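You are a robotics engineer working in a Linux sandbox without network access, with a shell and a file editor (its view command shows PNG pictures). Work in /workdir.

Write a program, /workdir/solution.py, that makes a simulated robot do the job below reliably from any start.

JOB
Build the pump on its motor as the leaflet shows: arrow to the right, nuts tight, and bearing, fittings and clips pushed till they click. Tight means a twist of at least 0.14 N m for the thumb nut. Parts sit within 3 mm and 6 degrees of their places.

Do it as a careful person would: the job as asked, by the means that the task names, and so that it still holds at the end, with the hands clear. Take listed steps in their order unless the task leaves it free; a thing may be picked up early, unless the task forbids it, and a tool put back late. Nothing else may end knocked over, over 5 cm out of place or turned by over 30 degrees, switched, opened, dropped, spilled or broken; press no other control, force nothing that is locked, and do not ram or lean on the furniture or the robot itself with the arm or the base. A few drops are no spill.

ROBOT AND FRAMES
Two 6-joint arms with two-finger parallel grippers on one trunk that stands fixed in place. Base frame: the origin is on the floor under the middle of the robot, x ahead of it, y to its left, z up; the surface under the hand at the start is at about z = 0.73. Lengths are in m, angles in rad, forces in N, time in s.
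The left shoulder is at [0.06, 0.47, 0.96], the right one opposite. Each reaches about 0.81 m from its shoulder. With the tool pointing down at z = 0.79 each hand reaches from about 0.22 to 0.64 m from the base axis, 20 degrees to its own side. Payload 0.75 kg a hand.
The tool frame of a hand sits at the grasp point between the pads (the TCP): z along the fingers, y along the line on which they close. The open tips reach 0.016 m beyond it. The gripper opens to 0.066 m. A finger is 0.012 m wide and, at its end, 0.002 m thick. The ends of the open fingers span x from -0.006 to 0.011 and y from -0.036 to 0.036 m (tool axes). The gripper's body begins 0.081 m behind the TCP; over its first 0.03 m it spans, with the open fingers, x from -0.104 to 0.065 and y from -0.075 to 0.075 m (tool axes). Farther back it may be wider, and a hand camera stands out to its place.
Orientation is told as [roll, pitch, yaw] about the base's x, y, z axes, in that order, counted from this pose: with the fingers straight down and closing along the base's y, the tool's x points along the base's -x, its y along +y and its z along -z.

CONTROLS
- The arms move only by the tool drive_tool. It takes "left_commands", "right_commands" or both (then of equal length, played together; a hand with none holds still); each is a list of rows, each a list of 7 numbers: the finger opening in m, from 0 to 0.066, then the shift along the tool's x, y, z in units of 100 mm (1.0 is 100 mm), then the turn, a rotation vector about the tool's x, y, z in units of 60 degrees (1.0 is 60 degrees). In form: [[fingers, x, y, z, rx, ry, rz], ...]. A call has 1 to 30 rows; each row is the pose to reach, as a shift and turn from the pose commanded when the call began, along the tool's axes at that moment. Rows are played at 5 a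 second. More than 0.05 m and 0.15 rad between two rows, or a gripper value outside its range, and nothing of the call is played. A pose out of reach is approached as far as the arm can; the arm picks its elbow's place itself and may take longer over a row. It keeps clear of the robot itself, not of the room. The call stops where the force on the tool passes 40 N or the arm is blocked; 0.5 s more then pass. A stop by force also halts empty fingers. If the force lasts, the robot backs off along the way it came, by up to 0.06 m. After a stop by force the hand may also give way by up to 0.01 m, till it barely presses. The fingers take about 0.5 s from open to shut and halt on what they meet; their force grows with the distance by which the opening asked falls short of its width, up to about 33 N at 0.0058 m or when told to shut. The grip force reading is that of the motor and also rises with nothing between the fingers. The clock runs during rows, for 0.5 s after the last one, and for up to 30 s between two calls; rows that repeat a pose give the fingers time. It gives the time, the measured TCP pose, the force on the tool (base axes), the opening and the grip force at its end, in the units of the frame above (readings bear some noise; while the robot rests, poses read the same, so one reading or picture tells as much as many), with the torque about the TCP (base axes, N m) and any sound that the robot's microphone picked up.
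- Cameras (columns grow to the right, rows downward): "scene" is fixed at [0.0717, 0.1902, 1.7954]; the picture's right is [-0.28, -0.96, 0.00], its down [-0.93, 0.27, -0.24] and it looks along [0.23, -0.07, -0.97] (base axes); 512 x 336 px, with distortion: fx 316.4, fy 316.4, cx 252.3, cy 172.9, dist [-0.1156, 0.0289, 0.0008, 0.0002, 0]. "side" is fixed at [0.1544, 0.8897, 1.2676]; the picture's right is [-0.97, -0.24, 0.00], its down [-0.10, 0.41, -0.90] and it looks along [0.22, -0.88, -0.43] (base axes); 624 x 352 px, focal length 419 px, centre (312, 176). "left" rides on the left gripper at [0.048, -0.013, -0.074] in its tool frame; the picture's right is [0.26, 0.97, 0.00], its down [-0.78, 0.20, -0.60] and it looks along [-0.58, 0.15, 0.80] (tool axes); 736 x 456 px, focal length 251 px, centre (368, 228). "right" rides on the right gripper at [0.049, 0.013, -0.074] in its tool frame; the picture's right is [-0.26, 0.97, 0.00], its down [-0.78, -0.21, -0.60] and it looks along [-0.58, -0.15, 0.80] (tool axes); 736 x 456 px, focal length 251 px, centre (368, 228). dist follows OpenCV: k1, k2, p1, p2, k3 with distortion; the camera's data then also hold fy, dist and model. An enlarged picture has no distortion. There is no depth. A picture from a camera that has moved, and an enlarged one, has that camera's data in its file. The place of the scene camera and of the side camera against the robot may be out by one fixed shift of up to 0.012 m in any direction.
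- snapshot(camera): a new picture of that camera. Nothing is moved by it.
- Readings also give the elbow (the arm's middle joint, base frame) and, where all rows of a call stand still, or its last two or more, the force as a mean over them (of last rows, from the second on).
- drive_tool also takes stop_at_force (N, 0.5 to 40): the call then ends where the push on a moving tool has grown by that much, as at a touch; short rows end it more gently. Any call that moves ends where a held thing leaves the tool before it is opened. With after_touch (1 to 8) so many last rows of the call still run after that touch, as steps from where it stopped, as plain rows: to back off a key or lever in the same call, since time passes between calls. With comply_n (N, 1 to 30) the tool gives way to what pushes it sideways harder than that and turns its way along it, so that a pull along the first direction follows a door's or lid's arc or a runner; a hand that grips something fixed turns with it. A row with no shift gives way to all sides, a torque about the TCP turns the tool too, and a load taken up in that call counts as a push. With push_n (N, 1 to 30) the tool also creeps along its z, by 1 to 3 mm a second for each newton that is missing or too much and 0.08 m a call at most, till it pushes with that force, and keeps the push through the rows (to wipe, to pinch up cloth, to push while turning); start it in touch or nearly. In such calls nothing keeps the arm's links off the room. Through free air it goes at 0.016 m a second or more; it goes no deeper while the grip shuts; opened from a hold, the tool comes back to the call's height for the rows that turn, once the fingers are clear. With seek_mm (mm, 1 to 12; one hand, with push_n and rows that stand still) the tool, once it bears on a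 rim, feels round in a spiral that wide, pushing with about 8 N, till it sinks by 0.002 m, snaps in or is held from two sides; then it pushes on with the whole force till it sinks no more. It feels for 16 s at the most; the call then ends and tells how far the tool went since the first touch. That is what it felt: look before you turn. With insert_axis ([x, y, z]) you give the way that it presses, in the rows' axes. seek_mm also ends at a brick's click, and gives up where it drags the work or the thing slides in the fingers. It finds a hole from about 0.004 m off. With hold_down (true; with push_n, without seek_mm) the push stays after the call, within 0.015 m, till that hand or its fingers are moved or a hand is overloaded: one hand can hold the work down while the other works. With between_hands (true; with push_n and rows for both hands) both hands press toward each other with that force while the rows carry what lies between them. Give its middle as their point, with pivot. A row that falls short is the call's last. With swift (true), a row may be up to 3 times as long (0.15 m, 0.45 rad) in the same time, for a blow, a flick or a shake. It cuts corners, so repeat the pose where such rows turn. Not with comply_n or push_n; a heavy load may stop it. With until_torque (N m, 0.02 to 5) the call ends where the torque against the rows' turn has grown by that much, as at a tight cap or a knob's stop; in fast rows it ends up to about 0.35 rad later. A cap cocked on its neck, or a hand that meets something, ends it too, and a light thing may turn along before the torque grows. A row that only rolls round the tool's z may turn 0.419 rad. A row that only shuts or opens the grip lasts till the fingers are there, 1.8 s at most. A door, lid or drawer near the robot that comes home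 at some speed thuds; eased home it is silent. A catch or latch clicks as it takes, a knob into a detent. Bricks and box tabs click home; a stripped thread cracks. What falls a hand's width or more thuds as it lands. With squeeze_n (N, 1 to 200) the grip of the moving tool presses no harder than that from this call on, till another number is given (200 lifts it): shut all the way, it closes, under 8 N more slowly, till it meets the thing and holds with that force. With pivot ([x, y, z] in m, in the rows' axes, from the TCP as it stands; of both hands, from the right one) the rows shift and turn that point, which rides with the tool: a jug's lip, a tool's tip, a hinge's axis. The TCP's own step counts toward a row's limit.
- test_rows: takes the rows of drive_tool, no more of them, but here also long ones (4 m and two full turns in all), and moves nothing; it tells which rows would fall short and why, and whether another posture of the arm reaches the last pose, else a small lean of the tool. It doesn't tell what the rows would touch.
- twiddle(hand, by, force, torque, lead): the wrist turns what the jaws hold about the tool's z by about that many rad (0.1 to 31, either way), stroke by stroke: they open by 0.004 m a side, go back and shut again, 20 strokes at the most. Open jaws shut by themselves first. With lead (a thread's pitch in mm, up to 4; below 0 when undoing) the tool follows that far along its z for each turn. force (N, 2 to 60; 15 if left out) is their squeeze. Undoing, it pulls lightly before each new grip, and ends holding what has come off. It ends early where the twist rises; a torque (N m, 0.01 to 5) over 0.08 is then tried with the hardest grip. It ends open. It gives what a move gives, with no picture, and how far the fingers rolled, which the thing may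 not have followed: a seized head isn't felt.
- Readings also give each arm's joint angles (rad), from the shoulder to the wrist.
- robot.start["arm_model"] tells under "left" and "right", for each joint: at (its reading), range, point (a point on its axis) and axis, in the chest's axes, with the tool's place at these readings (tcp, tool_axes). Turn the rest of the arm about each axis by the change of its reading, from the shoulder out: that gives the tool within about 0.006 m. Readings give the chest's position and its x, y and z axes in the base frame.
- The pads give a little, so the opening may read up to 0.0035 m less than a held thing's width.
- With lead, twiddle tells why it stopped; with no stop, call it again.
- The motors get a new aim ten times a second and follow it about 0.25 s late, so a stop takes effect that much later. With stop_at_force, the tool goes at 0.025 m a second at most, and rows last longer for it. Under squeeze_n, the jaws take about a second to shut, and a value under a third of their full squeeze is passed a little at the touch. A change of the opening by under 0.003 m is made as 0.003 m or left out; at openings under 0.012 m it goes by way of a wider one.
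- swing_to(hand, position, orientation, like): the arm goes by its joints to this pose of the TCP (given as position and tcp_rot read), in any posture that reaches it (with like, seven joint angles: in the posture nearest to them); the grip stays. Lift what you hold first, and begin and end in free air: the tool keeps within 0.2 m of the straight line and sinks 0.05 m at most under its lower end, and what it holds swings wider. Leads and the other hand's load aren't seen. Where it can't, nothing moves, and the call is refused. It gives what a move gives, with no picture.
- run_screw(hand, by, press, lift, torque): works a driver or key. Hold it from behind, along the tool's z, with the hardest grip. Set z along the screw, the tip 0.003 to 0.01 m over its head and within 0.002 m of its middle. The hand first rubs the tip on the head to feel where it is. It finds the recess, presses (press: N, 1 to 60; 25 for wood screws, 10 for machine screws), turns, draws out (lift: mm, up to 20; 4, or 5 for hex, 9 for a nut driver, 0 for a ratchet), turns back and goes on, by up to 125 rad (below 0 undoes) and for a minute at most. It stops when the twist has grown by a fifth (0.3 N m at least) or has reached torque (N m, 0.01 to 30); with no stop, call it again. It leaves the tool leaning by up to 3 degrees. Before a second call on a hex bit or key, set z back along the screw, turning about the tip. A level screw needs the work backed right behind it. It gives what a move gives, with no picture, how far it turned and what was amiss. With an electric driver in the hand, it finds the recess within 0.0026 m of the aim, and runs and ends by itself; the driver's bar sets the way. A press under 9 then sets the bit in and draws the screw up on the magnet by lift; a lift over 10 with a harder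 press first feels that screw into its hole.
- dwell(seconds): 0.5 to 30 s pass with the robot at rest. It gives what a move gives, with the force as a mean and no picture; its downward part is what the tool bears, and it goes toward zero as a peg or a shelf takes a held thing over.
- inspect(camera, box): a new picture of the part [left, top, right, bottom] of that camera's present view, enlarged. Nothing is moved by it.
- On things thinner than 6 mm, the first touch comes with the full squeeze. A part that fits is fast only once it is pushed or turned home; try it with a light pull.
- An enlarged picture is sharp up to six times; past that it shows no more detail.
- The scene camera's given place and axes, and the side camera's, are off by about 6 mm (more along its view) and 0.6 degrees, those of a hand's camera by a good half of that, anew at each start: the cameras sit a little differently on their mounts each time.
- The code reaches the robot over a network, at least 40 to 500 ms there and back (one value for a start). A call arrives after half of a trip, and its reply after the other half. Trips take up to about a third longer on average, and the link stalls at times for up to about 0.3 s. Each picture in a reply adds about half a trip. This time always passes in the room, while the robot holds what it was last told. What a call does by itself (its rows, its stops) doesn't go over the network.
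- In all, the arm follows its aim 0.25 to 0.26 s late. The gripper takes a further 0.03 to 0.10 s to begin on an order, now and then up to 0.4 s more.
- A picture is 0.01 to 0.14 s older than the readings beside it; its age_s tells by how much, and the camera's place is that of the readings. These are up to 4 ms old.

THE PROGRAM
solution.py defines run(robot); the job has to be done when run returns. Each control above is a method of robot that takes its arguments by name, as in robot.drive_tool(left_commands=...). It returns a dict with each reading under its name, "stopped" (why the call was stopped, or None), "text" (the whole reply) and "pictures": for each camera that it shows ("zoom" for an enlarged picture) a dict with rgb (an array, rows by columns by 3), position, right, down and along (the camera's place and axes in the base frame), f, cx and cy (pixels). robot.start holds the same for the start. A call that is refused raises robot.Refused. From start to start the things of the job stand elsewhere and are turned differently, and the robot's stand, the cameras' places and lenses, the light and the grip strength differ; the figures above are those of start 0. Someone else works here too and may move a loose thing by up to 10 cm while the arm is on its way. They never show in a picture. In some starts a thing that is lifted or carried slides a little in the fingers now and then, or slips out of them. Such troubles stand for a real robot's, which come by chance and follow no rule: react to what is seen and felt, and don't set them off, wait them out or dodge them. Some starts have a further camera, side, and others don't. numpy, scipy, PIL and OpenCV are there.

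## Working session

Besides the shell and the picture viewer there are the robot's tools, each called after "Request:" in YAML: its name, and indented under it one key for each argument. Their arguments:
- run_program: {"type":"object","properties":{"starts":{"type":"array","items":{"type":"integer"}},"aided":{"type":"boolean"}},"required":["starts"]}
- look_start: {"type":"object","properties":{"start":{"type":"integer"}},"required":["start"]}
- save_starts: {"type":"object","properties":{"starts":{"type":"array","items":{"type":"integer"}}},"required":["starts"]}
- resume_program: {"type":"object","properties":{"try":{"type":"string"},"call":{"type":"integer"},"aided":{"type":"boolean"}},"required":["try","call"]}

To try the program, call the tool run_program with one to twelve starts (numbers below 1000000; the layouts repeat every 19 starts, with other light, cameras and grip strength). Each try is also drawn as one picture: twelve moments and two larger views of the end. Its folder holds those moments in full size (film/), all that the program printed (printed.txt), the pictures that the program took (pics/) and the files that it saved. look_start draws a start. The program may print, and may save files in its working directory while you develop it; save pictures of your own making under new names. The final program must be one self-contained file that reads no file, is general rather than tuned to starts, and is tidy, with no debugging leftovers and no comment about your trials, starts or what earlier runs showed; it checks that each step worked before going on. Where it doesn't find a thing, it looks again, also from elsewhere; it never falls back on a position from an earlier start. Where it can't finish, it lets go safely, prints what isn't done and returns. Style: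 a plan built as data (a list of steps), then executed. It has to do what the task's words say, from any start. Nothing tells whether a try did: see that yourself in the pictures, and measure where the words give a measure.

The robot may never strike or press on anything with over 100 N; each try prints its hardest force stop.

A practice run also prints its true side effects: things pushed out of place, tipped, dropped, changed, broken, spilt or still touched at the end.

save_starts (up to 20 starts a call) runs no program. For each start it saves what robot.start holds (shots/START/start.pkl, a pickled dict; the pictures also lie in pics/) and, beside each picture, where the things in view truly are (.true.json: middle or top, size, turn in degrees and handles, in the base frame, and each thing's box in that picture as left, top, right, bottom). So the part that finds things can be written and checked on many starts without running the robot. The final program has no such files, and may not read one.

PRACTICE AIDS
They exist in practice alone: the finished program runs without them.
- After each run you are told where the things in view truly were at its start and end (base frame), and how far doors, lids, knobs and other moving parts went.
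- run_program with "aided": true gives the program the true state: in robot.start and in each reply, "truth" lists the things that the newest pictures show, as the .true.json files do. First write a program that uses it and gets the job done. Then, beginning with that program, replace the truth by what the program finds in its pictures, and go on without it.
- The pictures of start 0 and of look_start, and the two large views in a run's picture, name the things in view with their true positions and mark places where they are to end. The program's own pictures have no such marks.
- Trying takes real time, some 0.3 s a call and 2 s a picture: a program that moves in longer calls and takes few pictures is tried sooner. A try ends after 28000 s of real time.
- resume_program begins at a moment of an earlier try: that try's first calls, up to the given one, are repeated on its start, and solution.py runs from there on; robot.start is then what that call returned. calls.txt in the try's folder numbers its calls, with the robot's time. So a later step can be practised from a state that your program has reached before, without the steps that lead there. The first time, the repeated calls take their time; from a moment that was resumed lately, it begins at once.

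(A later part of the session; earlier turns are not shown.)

```bash
cd /workdir; cat src/h_sight.py src/i_bench.py
```

```text
# ---------------------------------------------------------------- seeing

PARKED = {"left": (0.28, 0.47, 1.06), "right": (0.28, -0.47, 1.06)}
GOOD_FIT = 0.38


def leaning(yaw, lean):
    """The tool's axes when its camera's side, lowered by `lean`, faces away from the direction `yaw`."""
    return rot(yaw * Z) @ rot(-lean * Y) @ FINGERS_DOWN


def tilts(angle):
    return [np.zeros(3), *(s * angle * axis for axis in (X, Y, Z) for s in (-1, 1))]


class Eyes:
    """Fits the models to the hand cameras' pictures and keeps the arms' errors up to date."""

    def __init__(self, errors):
        self.errors, self.built = errors, {}
        self.rebuild()

    def rebuild(self):
        """Makes the pump's model anew from the motor and the parts that are on it."""
        self.pump = Shape().add(MOTOR)
        for part in self.built.values():
            self.pump.add(part.kind.shape, part.pose)
        self.pump_cloud = np.vstack([MOTOR_CLOUD, *(apply(p.pose, p.kind.cloud) for p in self.built.values())])

    def blockers(self, arm, with_held=True):
        shape = fingers(arm.opening)
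        if arm.held and with_held:
            shape.add(arm.held.kind.shape, arm.held.pose)
        return Shape().add(shape, arm.tool(), edges=False)

    def find_fingers(self, arm):
        """Sets the camera's place against the fingers from a picture of them."""
        for width in (0.044, 0.036, 0.052):
            arm.grip(width)
            arm.grip(width)
            view = arm.look(apply(arm.tool(), [TIP - 0.012 * Z + s * width / 2 * Y for s in (-1, 1)]), 0.012)
            cov = spread((0.003, 0.003, 0.006), 0.4 * DEG, view.pose, -view.pose[:3, 3])
            guesses = [moved(np.eye(4), depth * view.pose[:3, 2]) for depth in (0, -0.005, 0.005, -0.01, 0.01)]
            fit = locate(fingers(arm.opening), [view], guesses, cov, 0.008, tries=6, prior=np.eye(4))
            note("fingers", fit)
            if fit.support > 0.45:
                arm.camera = inv(fit.pose) @ arm.camera
                return
        raise Setback(f"the {arm.side} camera doesn't show its fingers")

    def sight(self, arm, view, shape, prior, own_cov=None, guesses=None, reach=None, blockers=None):
        """The fit of a model near its prior pose. Without a covariance of its own it stands on the motor."""
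        tool = arm.tool()
        view = view.placed(tool @ view.pose)
        slope = self.errors.slope(arm, prior[:3, 3], own_cov is None)
        cov = slope @ self.errors.cov @ slope.T + spread(0.0003, 0.1 * DEG) + (0 if own_cov is None else own_cov)
        blockers = blockers or self.blockers(arm)
        reach = reach or 3 * np.sqrt(np.trace(cov[:3, :3]) / 3) + 0.001
        fit = locate(shape, [view], guesses or [prior], cov, reach, blockers, prior=prior)
        fit.good = fit.support > GOOD_FIT and fit.surprise < 6
        if fit.good:
            self.errors.update(slope, cov, gap(fit.pose, prior), fit.cov)
            fit.seen = arm.tool() @ inv(tool) @ fit.pose
        note("sight", fit)
        return fit

    def see_pump(self, arm, view=None, rough=False, blockers=None, guide=None):
        """Fits the pump, or only the part of it that is named as the guide."""
        motor, shape = self.errors.motor(), self.pump
        if guide:
            shape = Shape().add(shape, edges=False).add(self.built[guide].kind.shape, self.built[guide].pose)
        view = view or arm.look(apply(motor, shape.vertices()), 0.04 if rough else 0.008)
        guesses = [moved(motor, (0, 0, 0, *tilt)) for tilt in tilts(4 * DEG)] if rough else None
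        return self.sight(arm, view, shape, motor, None, guesses, 0.05 if rough else None, blockers)

    def pump_top(self, arm, kind, pose):
        """A picture of a part, whose pose is in the motor's frame, and of the pump beside it."""
        level = min(apply(pose, kind.vertices)[:, 2].min(), STUD_TOP - 0.012)
        plate = [(*np.multiply(c, MM), level + z) for c in corners(29) for z in (-0.012, 0.005)]
        return arm.look(apply(self.errors.motor(), np.vstack([plate, apply(pose, kind.vertices)])), 0.003)

    def list_part(self, name, part):
        """Puts a part into the pump's model, or with None takes it out."""
        self.built = {key: p for key, p in {**self.built, name: part}.items() if p}
        self.rebuild()

    def see_built(self, arm, name, guide=None):
        """Where a listed part lies in the motor's frame, if it is seen near its place."""
        part = self.built[name]
        kind, view = part.kind, self.pump_top(arm, part.kind, part.pose)
        self.list_part(name, None)
        self.see_pump(arm, view, False, self.blockers(arm).add(kind.shape, self.errors.motor() @ part.pose), guide)
        motor = self.errors.motor()
        cov = spread((0.001, 0.001, 0.003), 2 * DEG, motor @ part.pose)
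        fit = self.sight(arm, view, kind.shape, motor @ part.pose, cov, blockers=self.blockers(arm).add(self.pump, motor))
        self.list_part(name, part)
        return kind.twin(inv(self.errors.motor()) @ fit.seen, part.pose) if fit.good else None

    def see_load(self, arm, view=None):
        """Finds how the held part sits in the fingers: it may have slid along its axis or swung between the pads.
        Tells whether it could be made out."""
        held = arm.held
        if arm.opening < 0.6 * held.width:
            raise Setback(f"the {held.kind.name} isn't in the fingers")
        view = view or arm.look(apply(arm.tool() @ held.pose, held.kind.vertices), 0.006)
        blockers = fingers(arm.opening).add(self.pump, inv(arm.tool()) @ self.errors.motor(), edges=False)
        fresh = held.anchor is None
        prior = held.pose if fresh else held.anchor
        for looseness, swings in ((1, [0]), (3, [0, -12, 12, -25, 25, -40, 40])):
            guesses = [shift(*TIP) @ turn(swing * DEG * Y) @ shift(*-TIP) @ held.pose for swing in swings]
            across = 0.0008 if fresh else 0.00025
            cov = looseness ** 2 * (spread((across, across, 0.001), 0, prior)
                                    + spread(0, DEG * np.array([0.8, 3.0, 0.8]), lever=prior[:3, 3] - TIP))
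            fit = locate(held.kind.shape, [view], guesses, cov, 0.003 * looseness, blockers, prior=prior)
            note("load", fit)
            if fit.support > GOOD_FIT:
                held.pose = fit.pose
                if fresh or fit.surprise * looseness > 3:
                    held.anchor = fit.pose
                return True
        return False

    def spot_motor(self, arm):
        """Searches a wide picture for the motor; tells where it seems to stand, or None."""
        view = arm.look()
        view = view.placed(arm.tool() @ view.pose)
        guesses = [shift(x, y, MOTOR_FOOT) for x in (0.35, 0.43, 0.51, 0.59) for y in np.arange(-0.32, 0.33, 0.08)]
        guesses = [g for g in guesses if view.holds(view.project(g[:3, 3] + 0.05 * Z)[0], 30)]
        cov = spread((0.06, 0.06, 0.02), 4 * DEG)
        fit = locate(MOTOR, [view], guesses, cov, 0.05, self.blockers(arm), tries=8, cell=2, reaches=(8, 5, 3))
        note("spot", fit)
        return fit.pose if fit.support > GOOD_FIT else None
# ---------------------------------------------------------------- what is on the table

CELL = 0.0015
PALM_MARGIN = 0.005
GRID = np.stack(np.meshgrid(np.arange(0.15, 0.82, CELL), np.arange(-0.72, 0.72, CELL), [TABLE + 0.008],
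                            indexing="ij"), axis=-1)[:, :, 0]


class Tints:
    """A wide picture's brightness and tint, each against that of the wooden table."""

    def __init__(self, view, blockers):
        self.view, self.blockers = view, blockers
        logs = np.log(cv2.GaussianBlur(view.rgb.astype(np.float32), (0, 0), 0.8) + 6)
        self.image = logs @ np.array([[0, 1, 0], [1, -1, 0], [0, -1, 1]], np.float32).T
        pixels, depth = view.project(GRID[::8, ::8].reshape(-1, 3))
        table = sample(self.image, pixels[None])[0][view.holds(pixels) & (depth > 0.05)]
        table = table[table[:, 0] > np.quantile(table[:, 0], 0.9) - 0.9]
        warmth = table[:, 1] - table[:, 2]
        self.wood = np.median(table[warmth > np.quantile(warmth, 0.85) - 0.15], axis=0)
        self.image -= self.wood

    def at(self, points):
        """The tints at the points (rows by columns), how unlike wood they are, and which are in the picture."""
        pixels, depth = self.view.project(points)
        tints = sample(self.image, pixels)
        return tints, np.hypot(tints[..., 1] / 0.1, tints[..., 2] / 0.15), self.view.holds(pixels) & (depth > 0.05)

    def hidden(self, points, blockers=None, grown=0.003):
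        return (blockers or self.blockers).hides(points, self.view.pose[:3, 3], grown)


class Bench:
    """The loose things and the obstacles, as they were last seen."""

    def __init__(self, eyes):
        self.eyes, self.things = eyes, []
        self.furnish(Shape())

    def furnish(self, leaflet):
        self.furniture = Shape().add(BASE_PLATE).add(leaflet)
        self.furniture_cloud = self.furniture.cloud(0.012)

    def fixed(self):
        return Shape().add(self.eyes.pump, self.eyes.errors.motor(), edges=False).add(self.furniture)

    def obstacles(self, without=None):
        """Points on the pump and on the loose things."""
        return np.vstack([apply(self.eyes.errors.motor(), self.eyes.pump_cloud),
                          *(apply(t.pose, t.kind.cloud) for t in self.things if t is not without)])

    def clearance(self, arm, tool, opening, obstacles, load=None):
        """How far the hand, its load and the forearm stay from everything, less a margin for bulky things."""
        grip = fingers(opening)
        if load:
            grip.add(load.kind.shape, load.pose, edges=False)
        local, bulky = apply(inv(tool), obstacles), apply(inv(tool), self.furniture_cloud)
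        local = np.vstack([local[np.abs(local + 0.1 * Z).max(axis=1) < 0.2], bulky[np.abs(bulky).max(axis=1) < 0.26]])
        tips, palm = apply(tool, grip.vertices()), apply(tool, PALM.vertices())
        wrist = apply(tool, arm.linkage.wrist_in_tool)
        along, offsets = unit(arm.linkage.shoulder - wrist), obstacles[::3] - wrist
        offsets -= np.maximum(offsets @ along, 0)[:, None] * along
        return min(grip.clearance(local[np.abs(local).max(axis=1) < 0.11]), PALM.clearance(local) - PALM_MARGIN,
                   tips[:, 2].min() - TABLE + 0.003, palm[:, 2].min() - TABLE - PALM_MARGIN,
                   self.furniture.clearance(np.vstack([tips, palm])) - PALM_MARGIN,
                   np.linalg.norm(offsets, axis=1).min() - 0.045)

    def ground(self, point):
        """The height of what a thing at that place rests on."""
        if np.all(np.abs(apply(inv(self.eyes.errors.motor()), point)[:2]) < (0.055, 0.062)):
            return MOTOR_FOOT + 0.008
        holders = [t for t in self.things if t.kind is HOLDER and norm((t.middle() - point)[:2]) > 0.015]
        return TABLE + 0.006 * any(np.abs(apply(inv(t.pose), point)[:2]).max() < 0.052 for t in holders)

    def see(self, arm, thing, doubt=0.004):
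        """Looks closely at a loose thing and corrects its pose."""
        kind = thing.kind
        view = arm.look(apply(thing.pose, kind.vertices), 0.004 + 2 * doubt)
        prior = kind.settled(thing.pose, self.ground(thing.middle()))
        blockers = self.eyes.blockers(arm).add(self.fixed())
        for height, tilt in ((0.0005, 0.3 * DEG), (0.005, 8 * DEG)):
            cov = spread((doubt, doubt, height), (tilt, tilt, 5 * DEG), lever=prior[:3, 3] - thing.middle())
            fit = self.eyes.sight(arm, view, kind.shape, prior, cov, blockers=blockers)
            if fit.good:
                reverse = kind.is_reversed(fit.pose, fit.traces[0].view, blockers)
                thing.pose = fit.seen @ kind.mark.reverse if reverse else fit.seen
                self.enter(thing)
                if reverse:
                    raise Setback(f"the {kind.name} lies the other way round")
                return
        self.things = [other for other in self.things if other is not thing]
        raise Setback(f"the {kind.name} isn't where it was")

    def glance(self, arm):
        view = arm.look()
        return Tints(view.placed(arm.tool() @ view.pose), self.eyes.blockers(arm).add(self.fixed()))

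    def find_leaflet(self, glances):
        """Places the leaflet where the pictures show paper inside its lower edges and none outside."""
        def rim(inset):
            half = LEAFLET_HALF - inset
            return np.array([y * Y + inset * LEAFLET_SLOPE for y in np.linspace(-half, half, 16)]
                            + [s * half * Y + d * LEAFLET_SLOPE for s in (-1, 1) for d in np.linspace(0.01, 0.12, 8)])
        centre, step = np.array([*self.eyes.errors.motor()[:2, 3] + (0.21, 0), 0]), np.array([0.012, 0.02, 4 * DEG])
        papers, signs = [], np.repeat([1, -1], 32)
        for glance in glances:
            rows, columns = np.mgrid[:glance.view.size[1]:2, :glance.view.size[0]:2]
            rays = glance.view.rays(np.column_stack([columns.ravel(), rows.ravel()]))
            hidden = glance.hidden(glance.view.pose[:3, 3] + 0.3 * unit(rays)).reshape(rows.shape)
            tints = glance.image[::2, ::2]
            paper = np.clip(1.5 - np.linalg.norm(tints[..., 1:] - GREY, axis=2) / 0.12, -1, 1)
            papers.append((np.minimum(paper, np.clip(3 * tints[..., 0] + 1, -1, 1)) * ~hidden).astype(np.float32))
        for span, inset in ((9, 0.009), (5, 0.003)):
            points = np.vstack([rim(inset), rim(-inset)])
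            places = centre + step * np.array(list(itertools.product(range(-span, span + 1), repeat=3)))
            poses = [frame(rot(yaw * Z), (x, y, TABLE)) for x, y, yaw in places]
            world, scores = np.array([apply(pose, points) for pose in poses]), 0
            for glance, paper in zip(glances, papers):
                pixels, depth = glance.view.project(world)
                scores += (sample(paper, pixels / 2) * (glance.view.holds(pixels) & (depth > 0.05))) @ signs
            centre, step = places[np.argmax(scores)], step / 4
        log("leaflet", centre * (1000, 1000, 57.3), scores.max())
        self.furnish(Shape().add(LEAFLET, poses[np.argmax(scores)]))

    def scan(self, arm, glance=None, around=None, radius=0.45):
        """Strikes out the things that are gone from a wide picture, and takes in the new ones."""
        glance = glance or self.glance(arm)
        blockers = self.eyes.blockers(arm).add(self.fixed())
        for thing in list(self.things):
            points = apply(thing.pose, thing.kind.cloud)[::3]
            _, odd, shown = (values[0] for values in glance.at(points[None]))
            shown &= ~glance.hidden(points, blockers)
            if shown.mean() > 0.7 and (odd[shown] > 0.45).mean() < 0.3:
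                log("gone", thing.kind.name, thing.middle() * 1000)
                self.things.remove(thing)
        around = glance.view.pose[:3, 3] if around is None else around
        tints, odd, shown = glance.at(GRID)
        marked = shown & (odd > 0.62) & (np.linalg.norm(GRID[..., :2] - around[:2], axis=2) < radius + 0.1)
        known = Shape().add(self.furniture)
        for thing in self.things:
            known.add(thing.kind.shape, thing.pose, edges=False)
        marked[marked] = ~glance.hidden(GRID[marked], blockers)
        marked[marked] = ~glance.hidden(GRID[marked], known, 0.007)
        marked = cv2.morphologyEx(marked.astype(np.uint8), cv2.MORPH_CLOSE, np.ones((3, 3)))
        marked = cv2.morphologyEx(marked, cv2.MORPH_OPEN, np.ones((3, 3)))
        keep_scan(glance, marked)
        count, labels, stats, _ = cv2.connectedComponentsWithStats(marked)
        for k in np.argsort(-stats[:, 4]):
            if k and stats[k, 4] * CELL ** 2 > 60e-6 and stats[k, 2:4].max() * CELL < 0.17:
                blob = labels == k
                place = GRID[blob].mean(axis=0)
                covered = any(norm((t.middle() - place)[:2]) < 0.6 * t.kind.radius for t in self.things
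                              if t.kind is not HOLDER)
                if norm((place - around)[:2]) < radius and not covered:
                    tint = np.average(tints[blob][:, 1:], axis=0, weights=np.minimum(odd[blob], 3) ** 2)
                    self.identify(arm, glance.view, place, ConvexHull(GRID[blob][:, :2]).volume, tint)

    def identify(self, arm, wide, place, area, tint):
        """Fits the kinds of like tint and size to an enlarged picture of a patch, and lists the best."""
        def cover(kind, rest):
            pixels = wide.project(apply(shift(*place[:2], TABLE) @ rest, kind.vertices))[0]
            return ConvexHull(wide.on_plane(pixels, place[2])[:, :2]).volume
        options = [(kind, rest) for kind in KINDS for rest in kind.rests
                   if kind.resembles(tint) and 0.2 < area / cover(kind, rest) < 2.8]
        log("patch", place * 1000, round(area * 1e6), tint, [k.name for k, _ in options])
        if not options:
            return
        view = arm.look(place[None], 2 * max(kind.radius for kind, _ in options))
        view = view.placed(arm.tool() @ view.pose)
        blockers, fits = self.eyes.blockers(arm).add(self.fixed()), []
        for kind, rest in options:
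            guesses = [shift(*place[:2], self.ground(place)) @ yaw @ rest for yaw in kind.yaws(rest)]
            cov = spread((0.015, 0.015, 0.004), (1.5 * DEG, 1.5 * DEG, 15 * DEG))
            fit = locate(kind.shape, [view], guesses, cov, 0.006 + 0.4 * kind.radius, blockers, reaches=(12, 6, 3))
            whole = Trace(kind.shape, fit.pose, view, border=-400)
            fit.kind, fit.merit = kind, fit.merit * min(1, 0.25 + fit.count / max(len(whole.points), 1))
            fits.append(fit)
        best = max(fits, key=lambda fit: fit.merit)
        log("    ", [(f.kind.name, round(f.merit, 2)) for f in fits])
        note(best.kind.name.replace(" ", "_"), best)
        if best.merit > 0.42:
            reverse = best.kind.is_reversed(best.pose, view, blockers)
            self.enter(Thing(best.kind, best.pose @ best.kind.mark.reverse if reverse else best.pose))

    def enter(self, thing):
        """Lists a thing in place of whatever was thought to lie just there."""
        def overlaps(other):
            apart = norm((other.middle() - thing.middle())[:2])
            stacked = (other.kind is HOLDER) != (thing.kind is HOLDER)
            return other is thing or apart < 0.5 * (other.kind.radius + thing.kind.radius) and not stacked
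        self.things = [other for other in self.things if not overlaps(other)] + [thing]
```

```bash
cd /workdir; cat src/j_route.py src/k_work.py
```

```text
# ---------------------------------------------------------------- choosing grasps and ways

RELAY_COST = 2.0
HEADROOM = 0.015
RELAY_SPOTS = [(0.29, 0.0), (0.25, 0.1), (0.25, -0.1), (0.36, 0.28), (0.36, -0.28)]


def penalty(value, good, bad):
    """Nothing from `good` on, one at `bad`, and endless beyond it."""
    share = np.maximum((good - value) / (good - bad), 0)
    return np.where(share <= 1, share ** 2, np.inf)


def discomfort(arm, tools):
    """How ill each tool pose suits the arm; endless where it can't take it."""
    angles, limits = arm.posture_for(tools), arm.linkage.limits
    room = (np.minimum(angles - limits[:, 0], limits[:, 1] - angles) * (1, 4, 4, 1, 1.5, 1)).min(axis=-1)
    return (2 * penalty(arm.linkage.slack(tools), 0.04, 0.005) + penalty(room, 0.45, 0.12)
            + penalty(angles[..., 4], 0.6, 0.25) + np.nan_to_num(0.2 * angles[..., 3] ** 2 + 0.02 * angles[..., 5] ** 2))


def cheapest(costs):
    return tuple(int(k) for k in np.unravel_index(costs.argmin(), costs.shape))


def raised(pose, height):
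    return shift(z=height) @ pose


def within_reach(arm, tool):
    """The pose, drawn level toward the shoulder if the arm needs that."""
    for _ in range(60):
        if arm.linkage.slack(tool) > 0.015:
            break
        tool = moved(tool, unit((arm.linkage.shoulder - tool[:3, 3]) * (1, 1, 0)) * 0.01)
    return tool


class Place:
    """Placements of a part, each with its symmetric twins, and what every arm's grasps cost at them."""

    def __init__(self, bench, arms, kind, poses, lift, play, things=None, grasps=None):
        self.bench, self.arms, self.grasps, self.play, self.things = bench, arms, grasps or kind.grasps, play, things
        self.poses, self.clouds = np.array(poses)[:, None] @ spins(kind.folds), {}
        self.tools = self.poses[None] @ np.array([inv(grasp.pose) for grasp in self.grasps])[:, None, None]
        usable = self.tools[..., 2, 2] < 0.05
        tools = self.tools[usable]
        widths = np.broadcast_to(np.array([g.width + play for g in self.grasps])[:, None, None], usable.shape)[usable]
        lowest = (tools[:, 2, 3] - TABLE + (tools[:, 2, :3] @ PALM.vertices().T).min(axis=1) - PALM_MARGIN,
                  tools[:, 2, 3] - TABLE + (tools[:, 2, :3] @ fingers(0).vertices().T).min(axis=1)
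                  - widths / 2 * np.abs(tools[:, 2, 1]))
        cost = (penalty(lowest[0], 0.02, 0.002) + penalty(lowest[1], 0.003, 0.001)
                + (np.arctan2(-tools[:, 2, 0], -tools[:, 2, 2]) - 0.35) ** 2 + tools[:, 2, 1] ** 2)
        usable[usable], tools, cost = np.isfinite(cost), tools[np.isfinite(cost)], cost[np.isfinite(cost)]
        self.cost = np.full((len(arms), *usable.shape), np.inf)
        for costs, arm in zip(self.cost, arms):
            costs[usable] = cost + np.maximum(discomfort(arm, tools), 0.5 * discomfort(arm, shift(*lift) @ tools))
        self.best, self.checked = self.cost.min(axis=3), set()

    def twin(self, stance):
        return int(self.cost[stance].argmin())

    def confirm(self, stance):
        """Adds the cost of nearby obstacles to the best twin of (arm, grasp, placement); true if that was known."""
        (a, g, m), s = stance, self.twin(stance)
        if (*stance, s) in self.checked:
            return True
        without = self.things[m] if self.things else None
        if without not in self.clouds:
            self.clouds[without] = self.bench.obstacles(without)
        width = self.grasps[g].width
        room = min(self.bench.clearance(self.arms[a], self.tools[g, m, s], opening, self.clouds[without])
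                   for opening in {min(width + self.play, WIDEST), width - 0.002 * (self.play > 0)})
        self.cost[a, g, m, s] += 2 * penalty(room, 0.005, 0.0003)
        self.best[stance] = self.cost[stance].min()
        self.checked.add((*stance, s))
        return False

    def choice(self):
        """The arm, the grasp and the part's pose at the cheapest stance of all, if there is one."""
        while np.isfinite(self.best.min()):
            stance = cheapest(self.best + np.array([grasp.cost for grasp in self.grasps])[:, None])
            if self.confirm(stance):
                return self.arms[stance[0]], self.grasps[stance[1]], self.poses[stance[2], self.twin(stance)]
        return None


class Leg:
    """One carry: which arm takes which thing by which grasp, and where it sets it down."""

    def __init__(self, source, start, target, end, cost):
        self.arm, self.grasp = source.arms[start[0]], source.grasps[start[1]]
        self.thing, self.cost, self.target = source.things[start[2]], cost, target
        self.pick = source.tools[(*start[1:], source.twin(start))]
        self.pose = target.poses[end[2], target.twin(end)]


def first_leg(source, seat, relays=None):
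    """The first carry of the cheapest way from the source to the seat, with up to two rests on the table."""
    grip = np.array([grasp.cost for grasp in source.grasps])[:, None]
    while True:
        onward = [seat.best + grip]
        for _ in range(2 if relays else 0):
            resting = (relays.best + onward[-1].min(axis=2, keepdims=True)).min(axis=(0, 1)) + RELAY_COST
            onward.append(relays.best + resting + grip)
        totals = [source.best + costs.min(axis=2, keepdims=True) for costs in onward]
        rests = int(np.argmin([total.min() for total in totals]))
        if not np.isfinite(totals[rests].min()):
            return None
        stances = [(source, cheapest(totals[rests]))]
        for left in range(rests, -1, -1):
            a, g, _ = stances[-1][1]
            m = int(onward[left][a, g].argmin())
            stances.append((relays if left else seat, (a, g, m)))
            if left:
                stances.append((relays, (*cheapest(relays.best[..., m] + onward[left - 1].min(axis=2)), m)))
        if all([place.confirm(stance) for place, stance in stances]):
            return Leg(*stances[0], *stances[1], totals[rests].min())


def relay_poses(bench, kind):
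    """Resting poses on free spots of the table."""
    spots = GRID[54:300:7, 220:-220:7, :2].reshape(-1, 2)
    room = cKDTree(bench.obstacles()[:, :2]).query(spots)[0] - kind.radius
    costs = [np.linalg.norm(spots - wanted, axis=1) + 0.2 * penalty(room, 0.05, 0.008) for wanted in RELAY_SPOTS]
    return [shift(*spots[cost.argmin()], TABLE) @ yaw @ rest
            for cost in costs for rest in kind.rests for yaw in kind.yaws(rest)]


def travel(bench, arm, goal):
    """Takes the hand to the pose: straight up, across over whatever is in the way, and straight down."""
    start, obstacles = arm.tool(), bench.obstacles()
    hand = fingers(arm.opening).add(PALM)
    if arm.held:
        hand.add(arm.held.kind.shape, arm.held.pose)
    hand = hand.vertices()

    def probe(posture):
        tool = arm.tool_at(posture)
        return posture, apply(tool, hand), bench.clearance(arm, tool, arm.opening, obstacles, arm.held)

    def between(a, b):
        stride, least = np.linalg.norm(a[1] - b[1], axis=1).max(), min(a[2], b[2])
        if stride < 0.008 or least < 0 or a[2] + b[2] - stride > 2 * HEADROOM:
            return least
        middle = probe((a[0] + b[0]) / 2)
        return min(between(a, middle), between(middle, b))

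    def room(postures):
        probes = [probe(posture) for posture in postures]
        return min(between(a, b) for a, b in zip(probes, probes[1:]))

    def over(tool, level):
        height = level - apply(tool, hand)[:, 2].min()
        return within_reach(arm, raised(tool, height)) if height > 0 else tool
    ends, ways = [arm.posture(), arm.posture_for(goal)], []
    if np.isnan(ends).any():
        raise Setback("out of reach")
    tightest = [min(probe(end)[2], HEADROOM) for end in ends]
    for level in (0, 0.79, 0.85, 0.925, 1.0, 1.06):
        try:
            up, down = ([end, *arm.line(tool, over(tool, level), 0.02)] for end, tool in zip(ends, (start, goal)))
        except Setback:
            continue
        spare = [room(part) - min(least, 0.5 * least) + 0.001 for part, least in zip((up, down), tightest)]
        ways.append((min(*spare, 0.5 * (room([up[-1], down[-1]]) - HEADROOM)), [*up[1:], up[-1], down[-1], *down[::-1]]))
        if ways[-1][0] >= 0:
            break
    spare, way = max(ways, key=lambda way: way[0], default=(-1, None))
    if spare < -0.005:
        raise Setback(f"no free way for the {arm.side} arm")
    if arm.follow(way):
        raise Setback(f"the {arm.side} arm was stopped on its way")
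# ---------------------------------------------------------------- looking round, picking up and putting down

PICK_PLAY, RELEASE_PLAY = 0.010, 0.005
HOVER = 0.06
MOTOR_LOOKS = [(0, 0.45, 0.3), (0.6, 0.4, 0.24), (-0.6, 0.4, 0.24), (0, 0.75, 0.23), (1.2, 0.2, 0.24), (0, 0.45, 0.22)]
TABLE_LOOKS = [(0.42, 0.1, 0.3), (0.3, 0.12, 0), (0.3, 0.42, 0), (0.42, 0.42, 0.3)]


class Workshop:
    """The two arms, their eyes and the table, with the moves that all steps share."""

    def __init__(self, robot):
        self.robot, self.errors = robot, Errors()
        self.arms = [Arm(robot, side, self.errors) for side in HANDS]
        self.eyes = Eyes(self.errors)
        self.bench = Bench(self.eyes)
        self.chance = np.random.default_rng(0)

    def parked(self, arm):
        return norm(arm.tool()[:3, 3] - PARKED[arm.side]) < 0.04

    def park(self, arm):
        if not self.parked(arm):
            travel(self.bench, arm, frame(FINGERS_DOWN, PARKED[arm.side]))

    def go(self, arm, tool):
        self.park(self.arms[arm is self.arms[0]])
        travel(self.bench, arm, within_reach(arm, tool))

    def look_at(self, arm, point, yaw=0.0, lean=0.45, distance=0.22):
        """Brings the hand's camera to bear on the point, turned by `yaw` from the way the shoulder sees it."""
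        axes = leaning(heading(point - arm.linkage.shoulder) + yaw * arm.outward, lean)
        ray = axes @ arm.camera[:3, :3] @ unit([0, -0.42, 1])
        self.go(arm, frame(axes, point - ray * distance - axes @ arm.camera[:3, 3]))

    def calibrate(self):
        """Finds the fingers, the motor and the leaflet, and with them the errors of both arms."""
        for arm in self.arms:
            self.park(arm)
            self.eyes.find_fingers(arm)
            arm.grip(WIDEST)
        for arm, y in itertools.product(self.arms, (0.05, 0.16, -0.04)):
            self.go(arm, frame(FINGERS_DOWN, (0.37, y * arm.outward, 1.06)))
            found = self.eyes.spot_motor(arm)
            if found is not None:
                break
        else:
            raise Setback("the motor can't be found")
        self.errors.motor_guess = shift(*found[:2, 3], MOTOR_FOOT)
        glances = []
        for arm in self.arms:
            good = 0
            for look in MOTOR_LOOKS * 2:
                if good < len(MOTOR_LOOKS):
                    self.look_at(arm, apply(self.errors.motor(), 0.08 * Z), *look)
                    good += self.eyes.see_pump(arm, rough=good < 2).good
            if good < 3:
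                raise Setback(f"the {arm.side} camera can't make out the motor")
            for y in (-0.05, 0.15):
                self.go(arm, frame(leaning(-0.26 * arm.outward, 0.7), (0.44, found[1, 3] + y * arm.outward, 1.04)))
                glances.append(self.bench.glance(arm))
        self.bench.find_leaflet(glances)

    def survey(self, wanted=None):
        """Looks over the table, from other places each time, or just till it finds a thing of the wanted kind."""
        for arm in sorted(self.arms, key=lambda arm: abs(arm.tool()[1, 3])):
            for x, y, lean in TABLE_LOOKS:
                stray = self.chance.uniform(-1, 1, 3) * (0.06, 0.1, 0.5) * (wanted is not None)
                self.go(arm, frame(leaning(stray[2] - 0.26 * arm.outward, lean),
                                   (x + stray[0], y * arm.outward + stray[1], 1.04)))
                self.bench.scan(arm)
                if any(thing.kind is wanted for thing in self.bench.things):
                    return

    def choose(self, kind, seats, lift):
        """The next carry for a part of this kind on its way to one of the seats."""
        for _ in range(3):
            things = [thing for thing in self.bench.things if thing.kind is kind]
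            if things:
                break
            self.survey(kind)
        else:
            raise Setback(f"no {kind.name} can be found")
        poses = [kind.settled(thing.pose, self.bench.ground(thing.middle())) for thing in things]
        source = Place(self.bench, self.arms, kind, poses, HOVER * Z, PICK_PLAY, things)
        seat = Place(self.bench, self.arms, kind, seats, lift, RELEASE_PLAY)
        leg = first_leg(source, seat)
        if leg is None or leg.cost > RELAY_COST:
            relays = Place(self.bench, self.arms, kind, relay_poses(self.bench, kind), HOVER * Z, PICK_PLAY)
            leg = first_leg(source, seat, relays)
        if leg is None:
            raise Setback(f"there is no way to take the {kind.name}")
        leg.final = leg.target is seat
        log("LEG", kind.name, leg.arm.side, round(leg.grasp.lean / DEG), leg.final, round(leg.cost, 2),
            leg.thing.middle() * 1000, leg.pose[:3, 3] * 1000)
        return leg

    def pick(self, leg):
        arm, thing, kind = leg.arm, leg.thing, leg.thing.kind
        self.go(arm, raised(leg.pick, HOVER))
        arm.grip(leg.grasp.width + PICK_PLAY)
        self.bench.scan(arm, around=thing.middle(), radius=0.15)
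        if thing not in self.bench.things:
            raise Setback(f"the {kind.name} has been moved")
        hold = inv(kind.settled(thing.pose, self.bench.ground(thing.middle()))) @ leg.pick
        self.bench.see(arm, thing)
        if self.bench.clearance(arm, thing.pose @ hold, arm.opening, self.bench.obstacles(thing)) < -0.002:
            raise Setback(f"something is in the way of the {kind.name}")
        for height in (0.025, 0, 0, 0):
            arm.glide(raised(thing.pose @ hold, height))
            self.bench.see(arm, thing, 0.002)
            miss = apply(inv(arm.tool()) @ thing.pose @ hold, TIP) - TIP
            log("   miss", miss * 1000)
            if np.all(np.abs(miss) < (0.0015, 0.002, 0.0012)):
                break
        if np.any(np.abs(miss) > 0.004):
            raise Setback(f"the fingers don't get round the {kind.name}")
        pose = kind.twin(inv(arm.tool()) @ thing.pose, leg.grasp.pose)
        arm.grip(leg.grasp.width - kind.squash if kind.squash else 0)
        log("   grip", arm.opening, arm.reply[arm.side + "_finger_force"])
        self.bench.things.remove(thing)
        arm.held = Thing(kind, shift(y=-miss[1]) @ pose, leg.grasp.width)
        arm.friction.bear(kind.mass)
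        arm.glide(raised(arm.tool(), 0.04))
        if not self.eyes.see_load(arm):
            raise Setback(f"the {kind.name} can't be made out in the fingers")
        log("   held", gap(arm.held.pose, pose) * KK, gap(arm.held.pose, leg.grasp.pose) * KK)

    def let_go(self, arm, play=RELEASE_PLAY):
        arm.grip(arm.held.width + play)
        held, arm.held = arm.held, None
        arm.friction.bear(0)
        return Thing(held.kind, arm.tool() @ held.pose)

    def put_down(self, arm, pose):
        self.go(arm, raised(pose @ inv(arm.held.pose), 0.03))
        self.eyes.see_load(arm)
        arm.glide(raised(pose @ inv(arm.held.pose), -0.0005), 0.005, free=False)
        self.bench.enter(self.let_go(arm, PICK_PLAY))
        arm.glide(raised(arm.tool(), HOVER))

    def holder(self):
        return next((arm for arm in self.arms if arm.held), None)

    def stance(self, arm, poses, lift, play):
        """The best of the poses for the held part, turned as suits the hand; None if none will do."""
        choice = Place(self.bench, [arm], arm.held.kind, poses, lift, play, grasps=[arm.held]).choice()
        return None if choice is None else choice[2]

    def set_aside(self, arm):
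        pose = self.stance(arm, relay_poses(self.bench, arm.held.kind), HOVER * Z, PICK_PLAY)
        if pose is None:
            raise Setback(f"the {arm.held.kind.name} can't be put down")
        self.put_down(arm, pose)

    def fetch(self, kind, seat, lift):
        """Gets a part into a hand in a grasp that suits the seat; gives that hand, and the seat as it suits it."""
        for _ in range(5):
            if not self.holder():
                leg = self.choose(kind, [seat], lift)
                self.pick(leg)
                if not leg.final:
                    self.put_down(leg.arm, leg.pose)
                    continue
            arm = self.holder()
            pose = self.stance(arm, [seat], lift, RELEASE_PLAY)
            if pose is not None:
                return arm, pose
            self.set_aside(arm)
        raise Setback(f"the {kind.name} doesn't come to hand the right way")

    def regain(self):
        """After a setback: takes any push off the hands, and looks below one that has lost its part."""
        for arm in self.arms:
            arm.ease()
            if arm.held and arm.opening < 0.6 * arm.held.width:
                self.let_go(arm)
                self.look_at(arm, np.append(arm.tool()[:2, 3], TABLE), lean=0.1, distance=0.33)
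                self.bench.scan(arm)

    def persist(self, action, remedy=None, attempts=8):
        """Repeats the action till it goes through."""
        for attempt in range(attempts):
            try:
                if attempt:
                    (remedy or self.regain)()
                return action()
            except (Setback, self.robot.Refused) as trouble:
                last = trouble
                setback(self, trouble)
        raise Setback(str(last))

    def stand_down(self):
        """Puts down what a hand still holds and takes both hands out of the way."""
        if self.holder():
            self.set_aside(self.holder())
        for arm in self.arms:
            self.park(arm)
```

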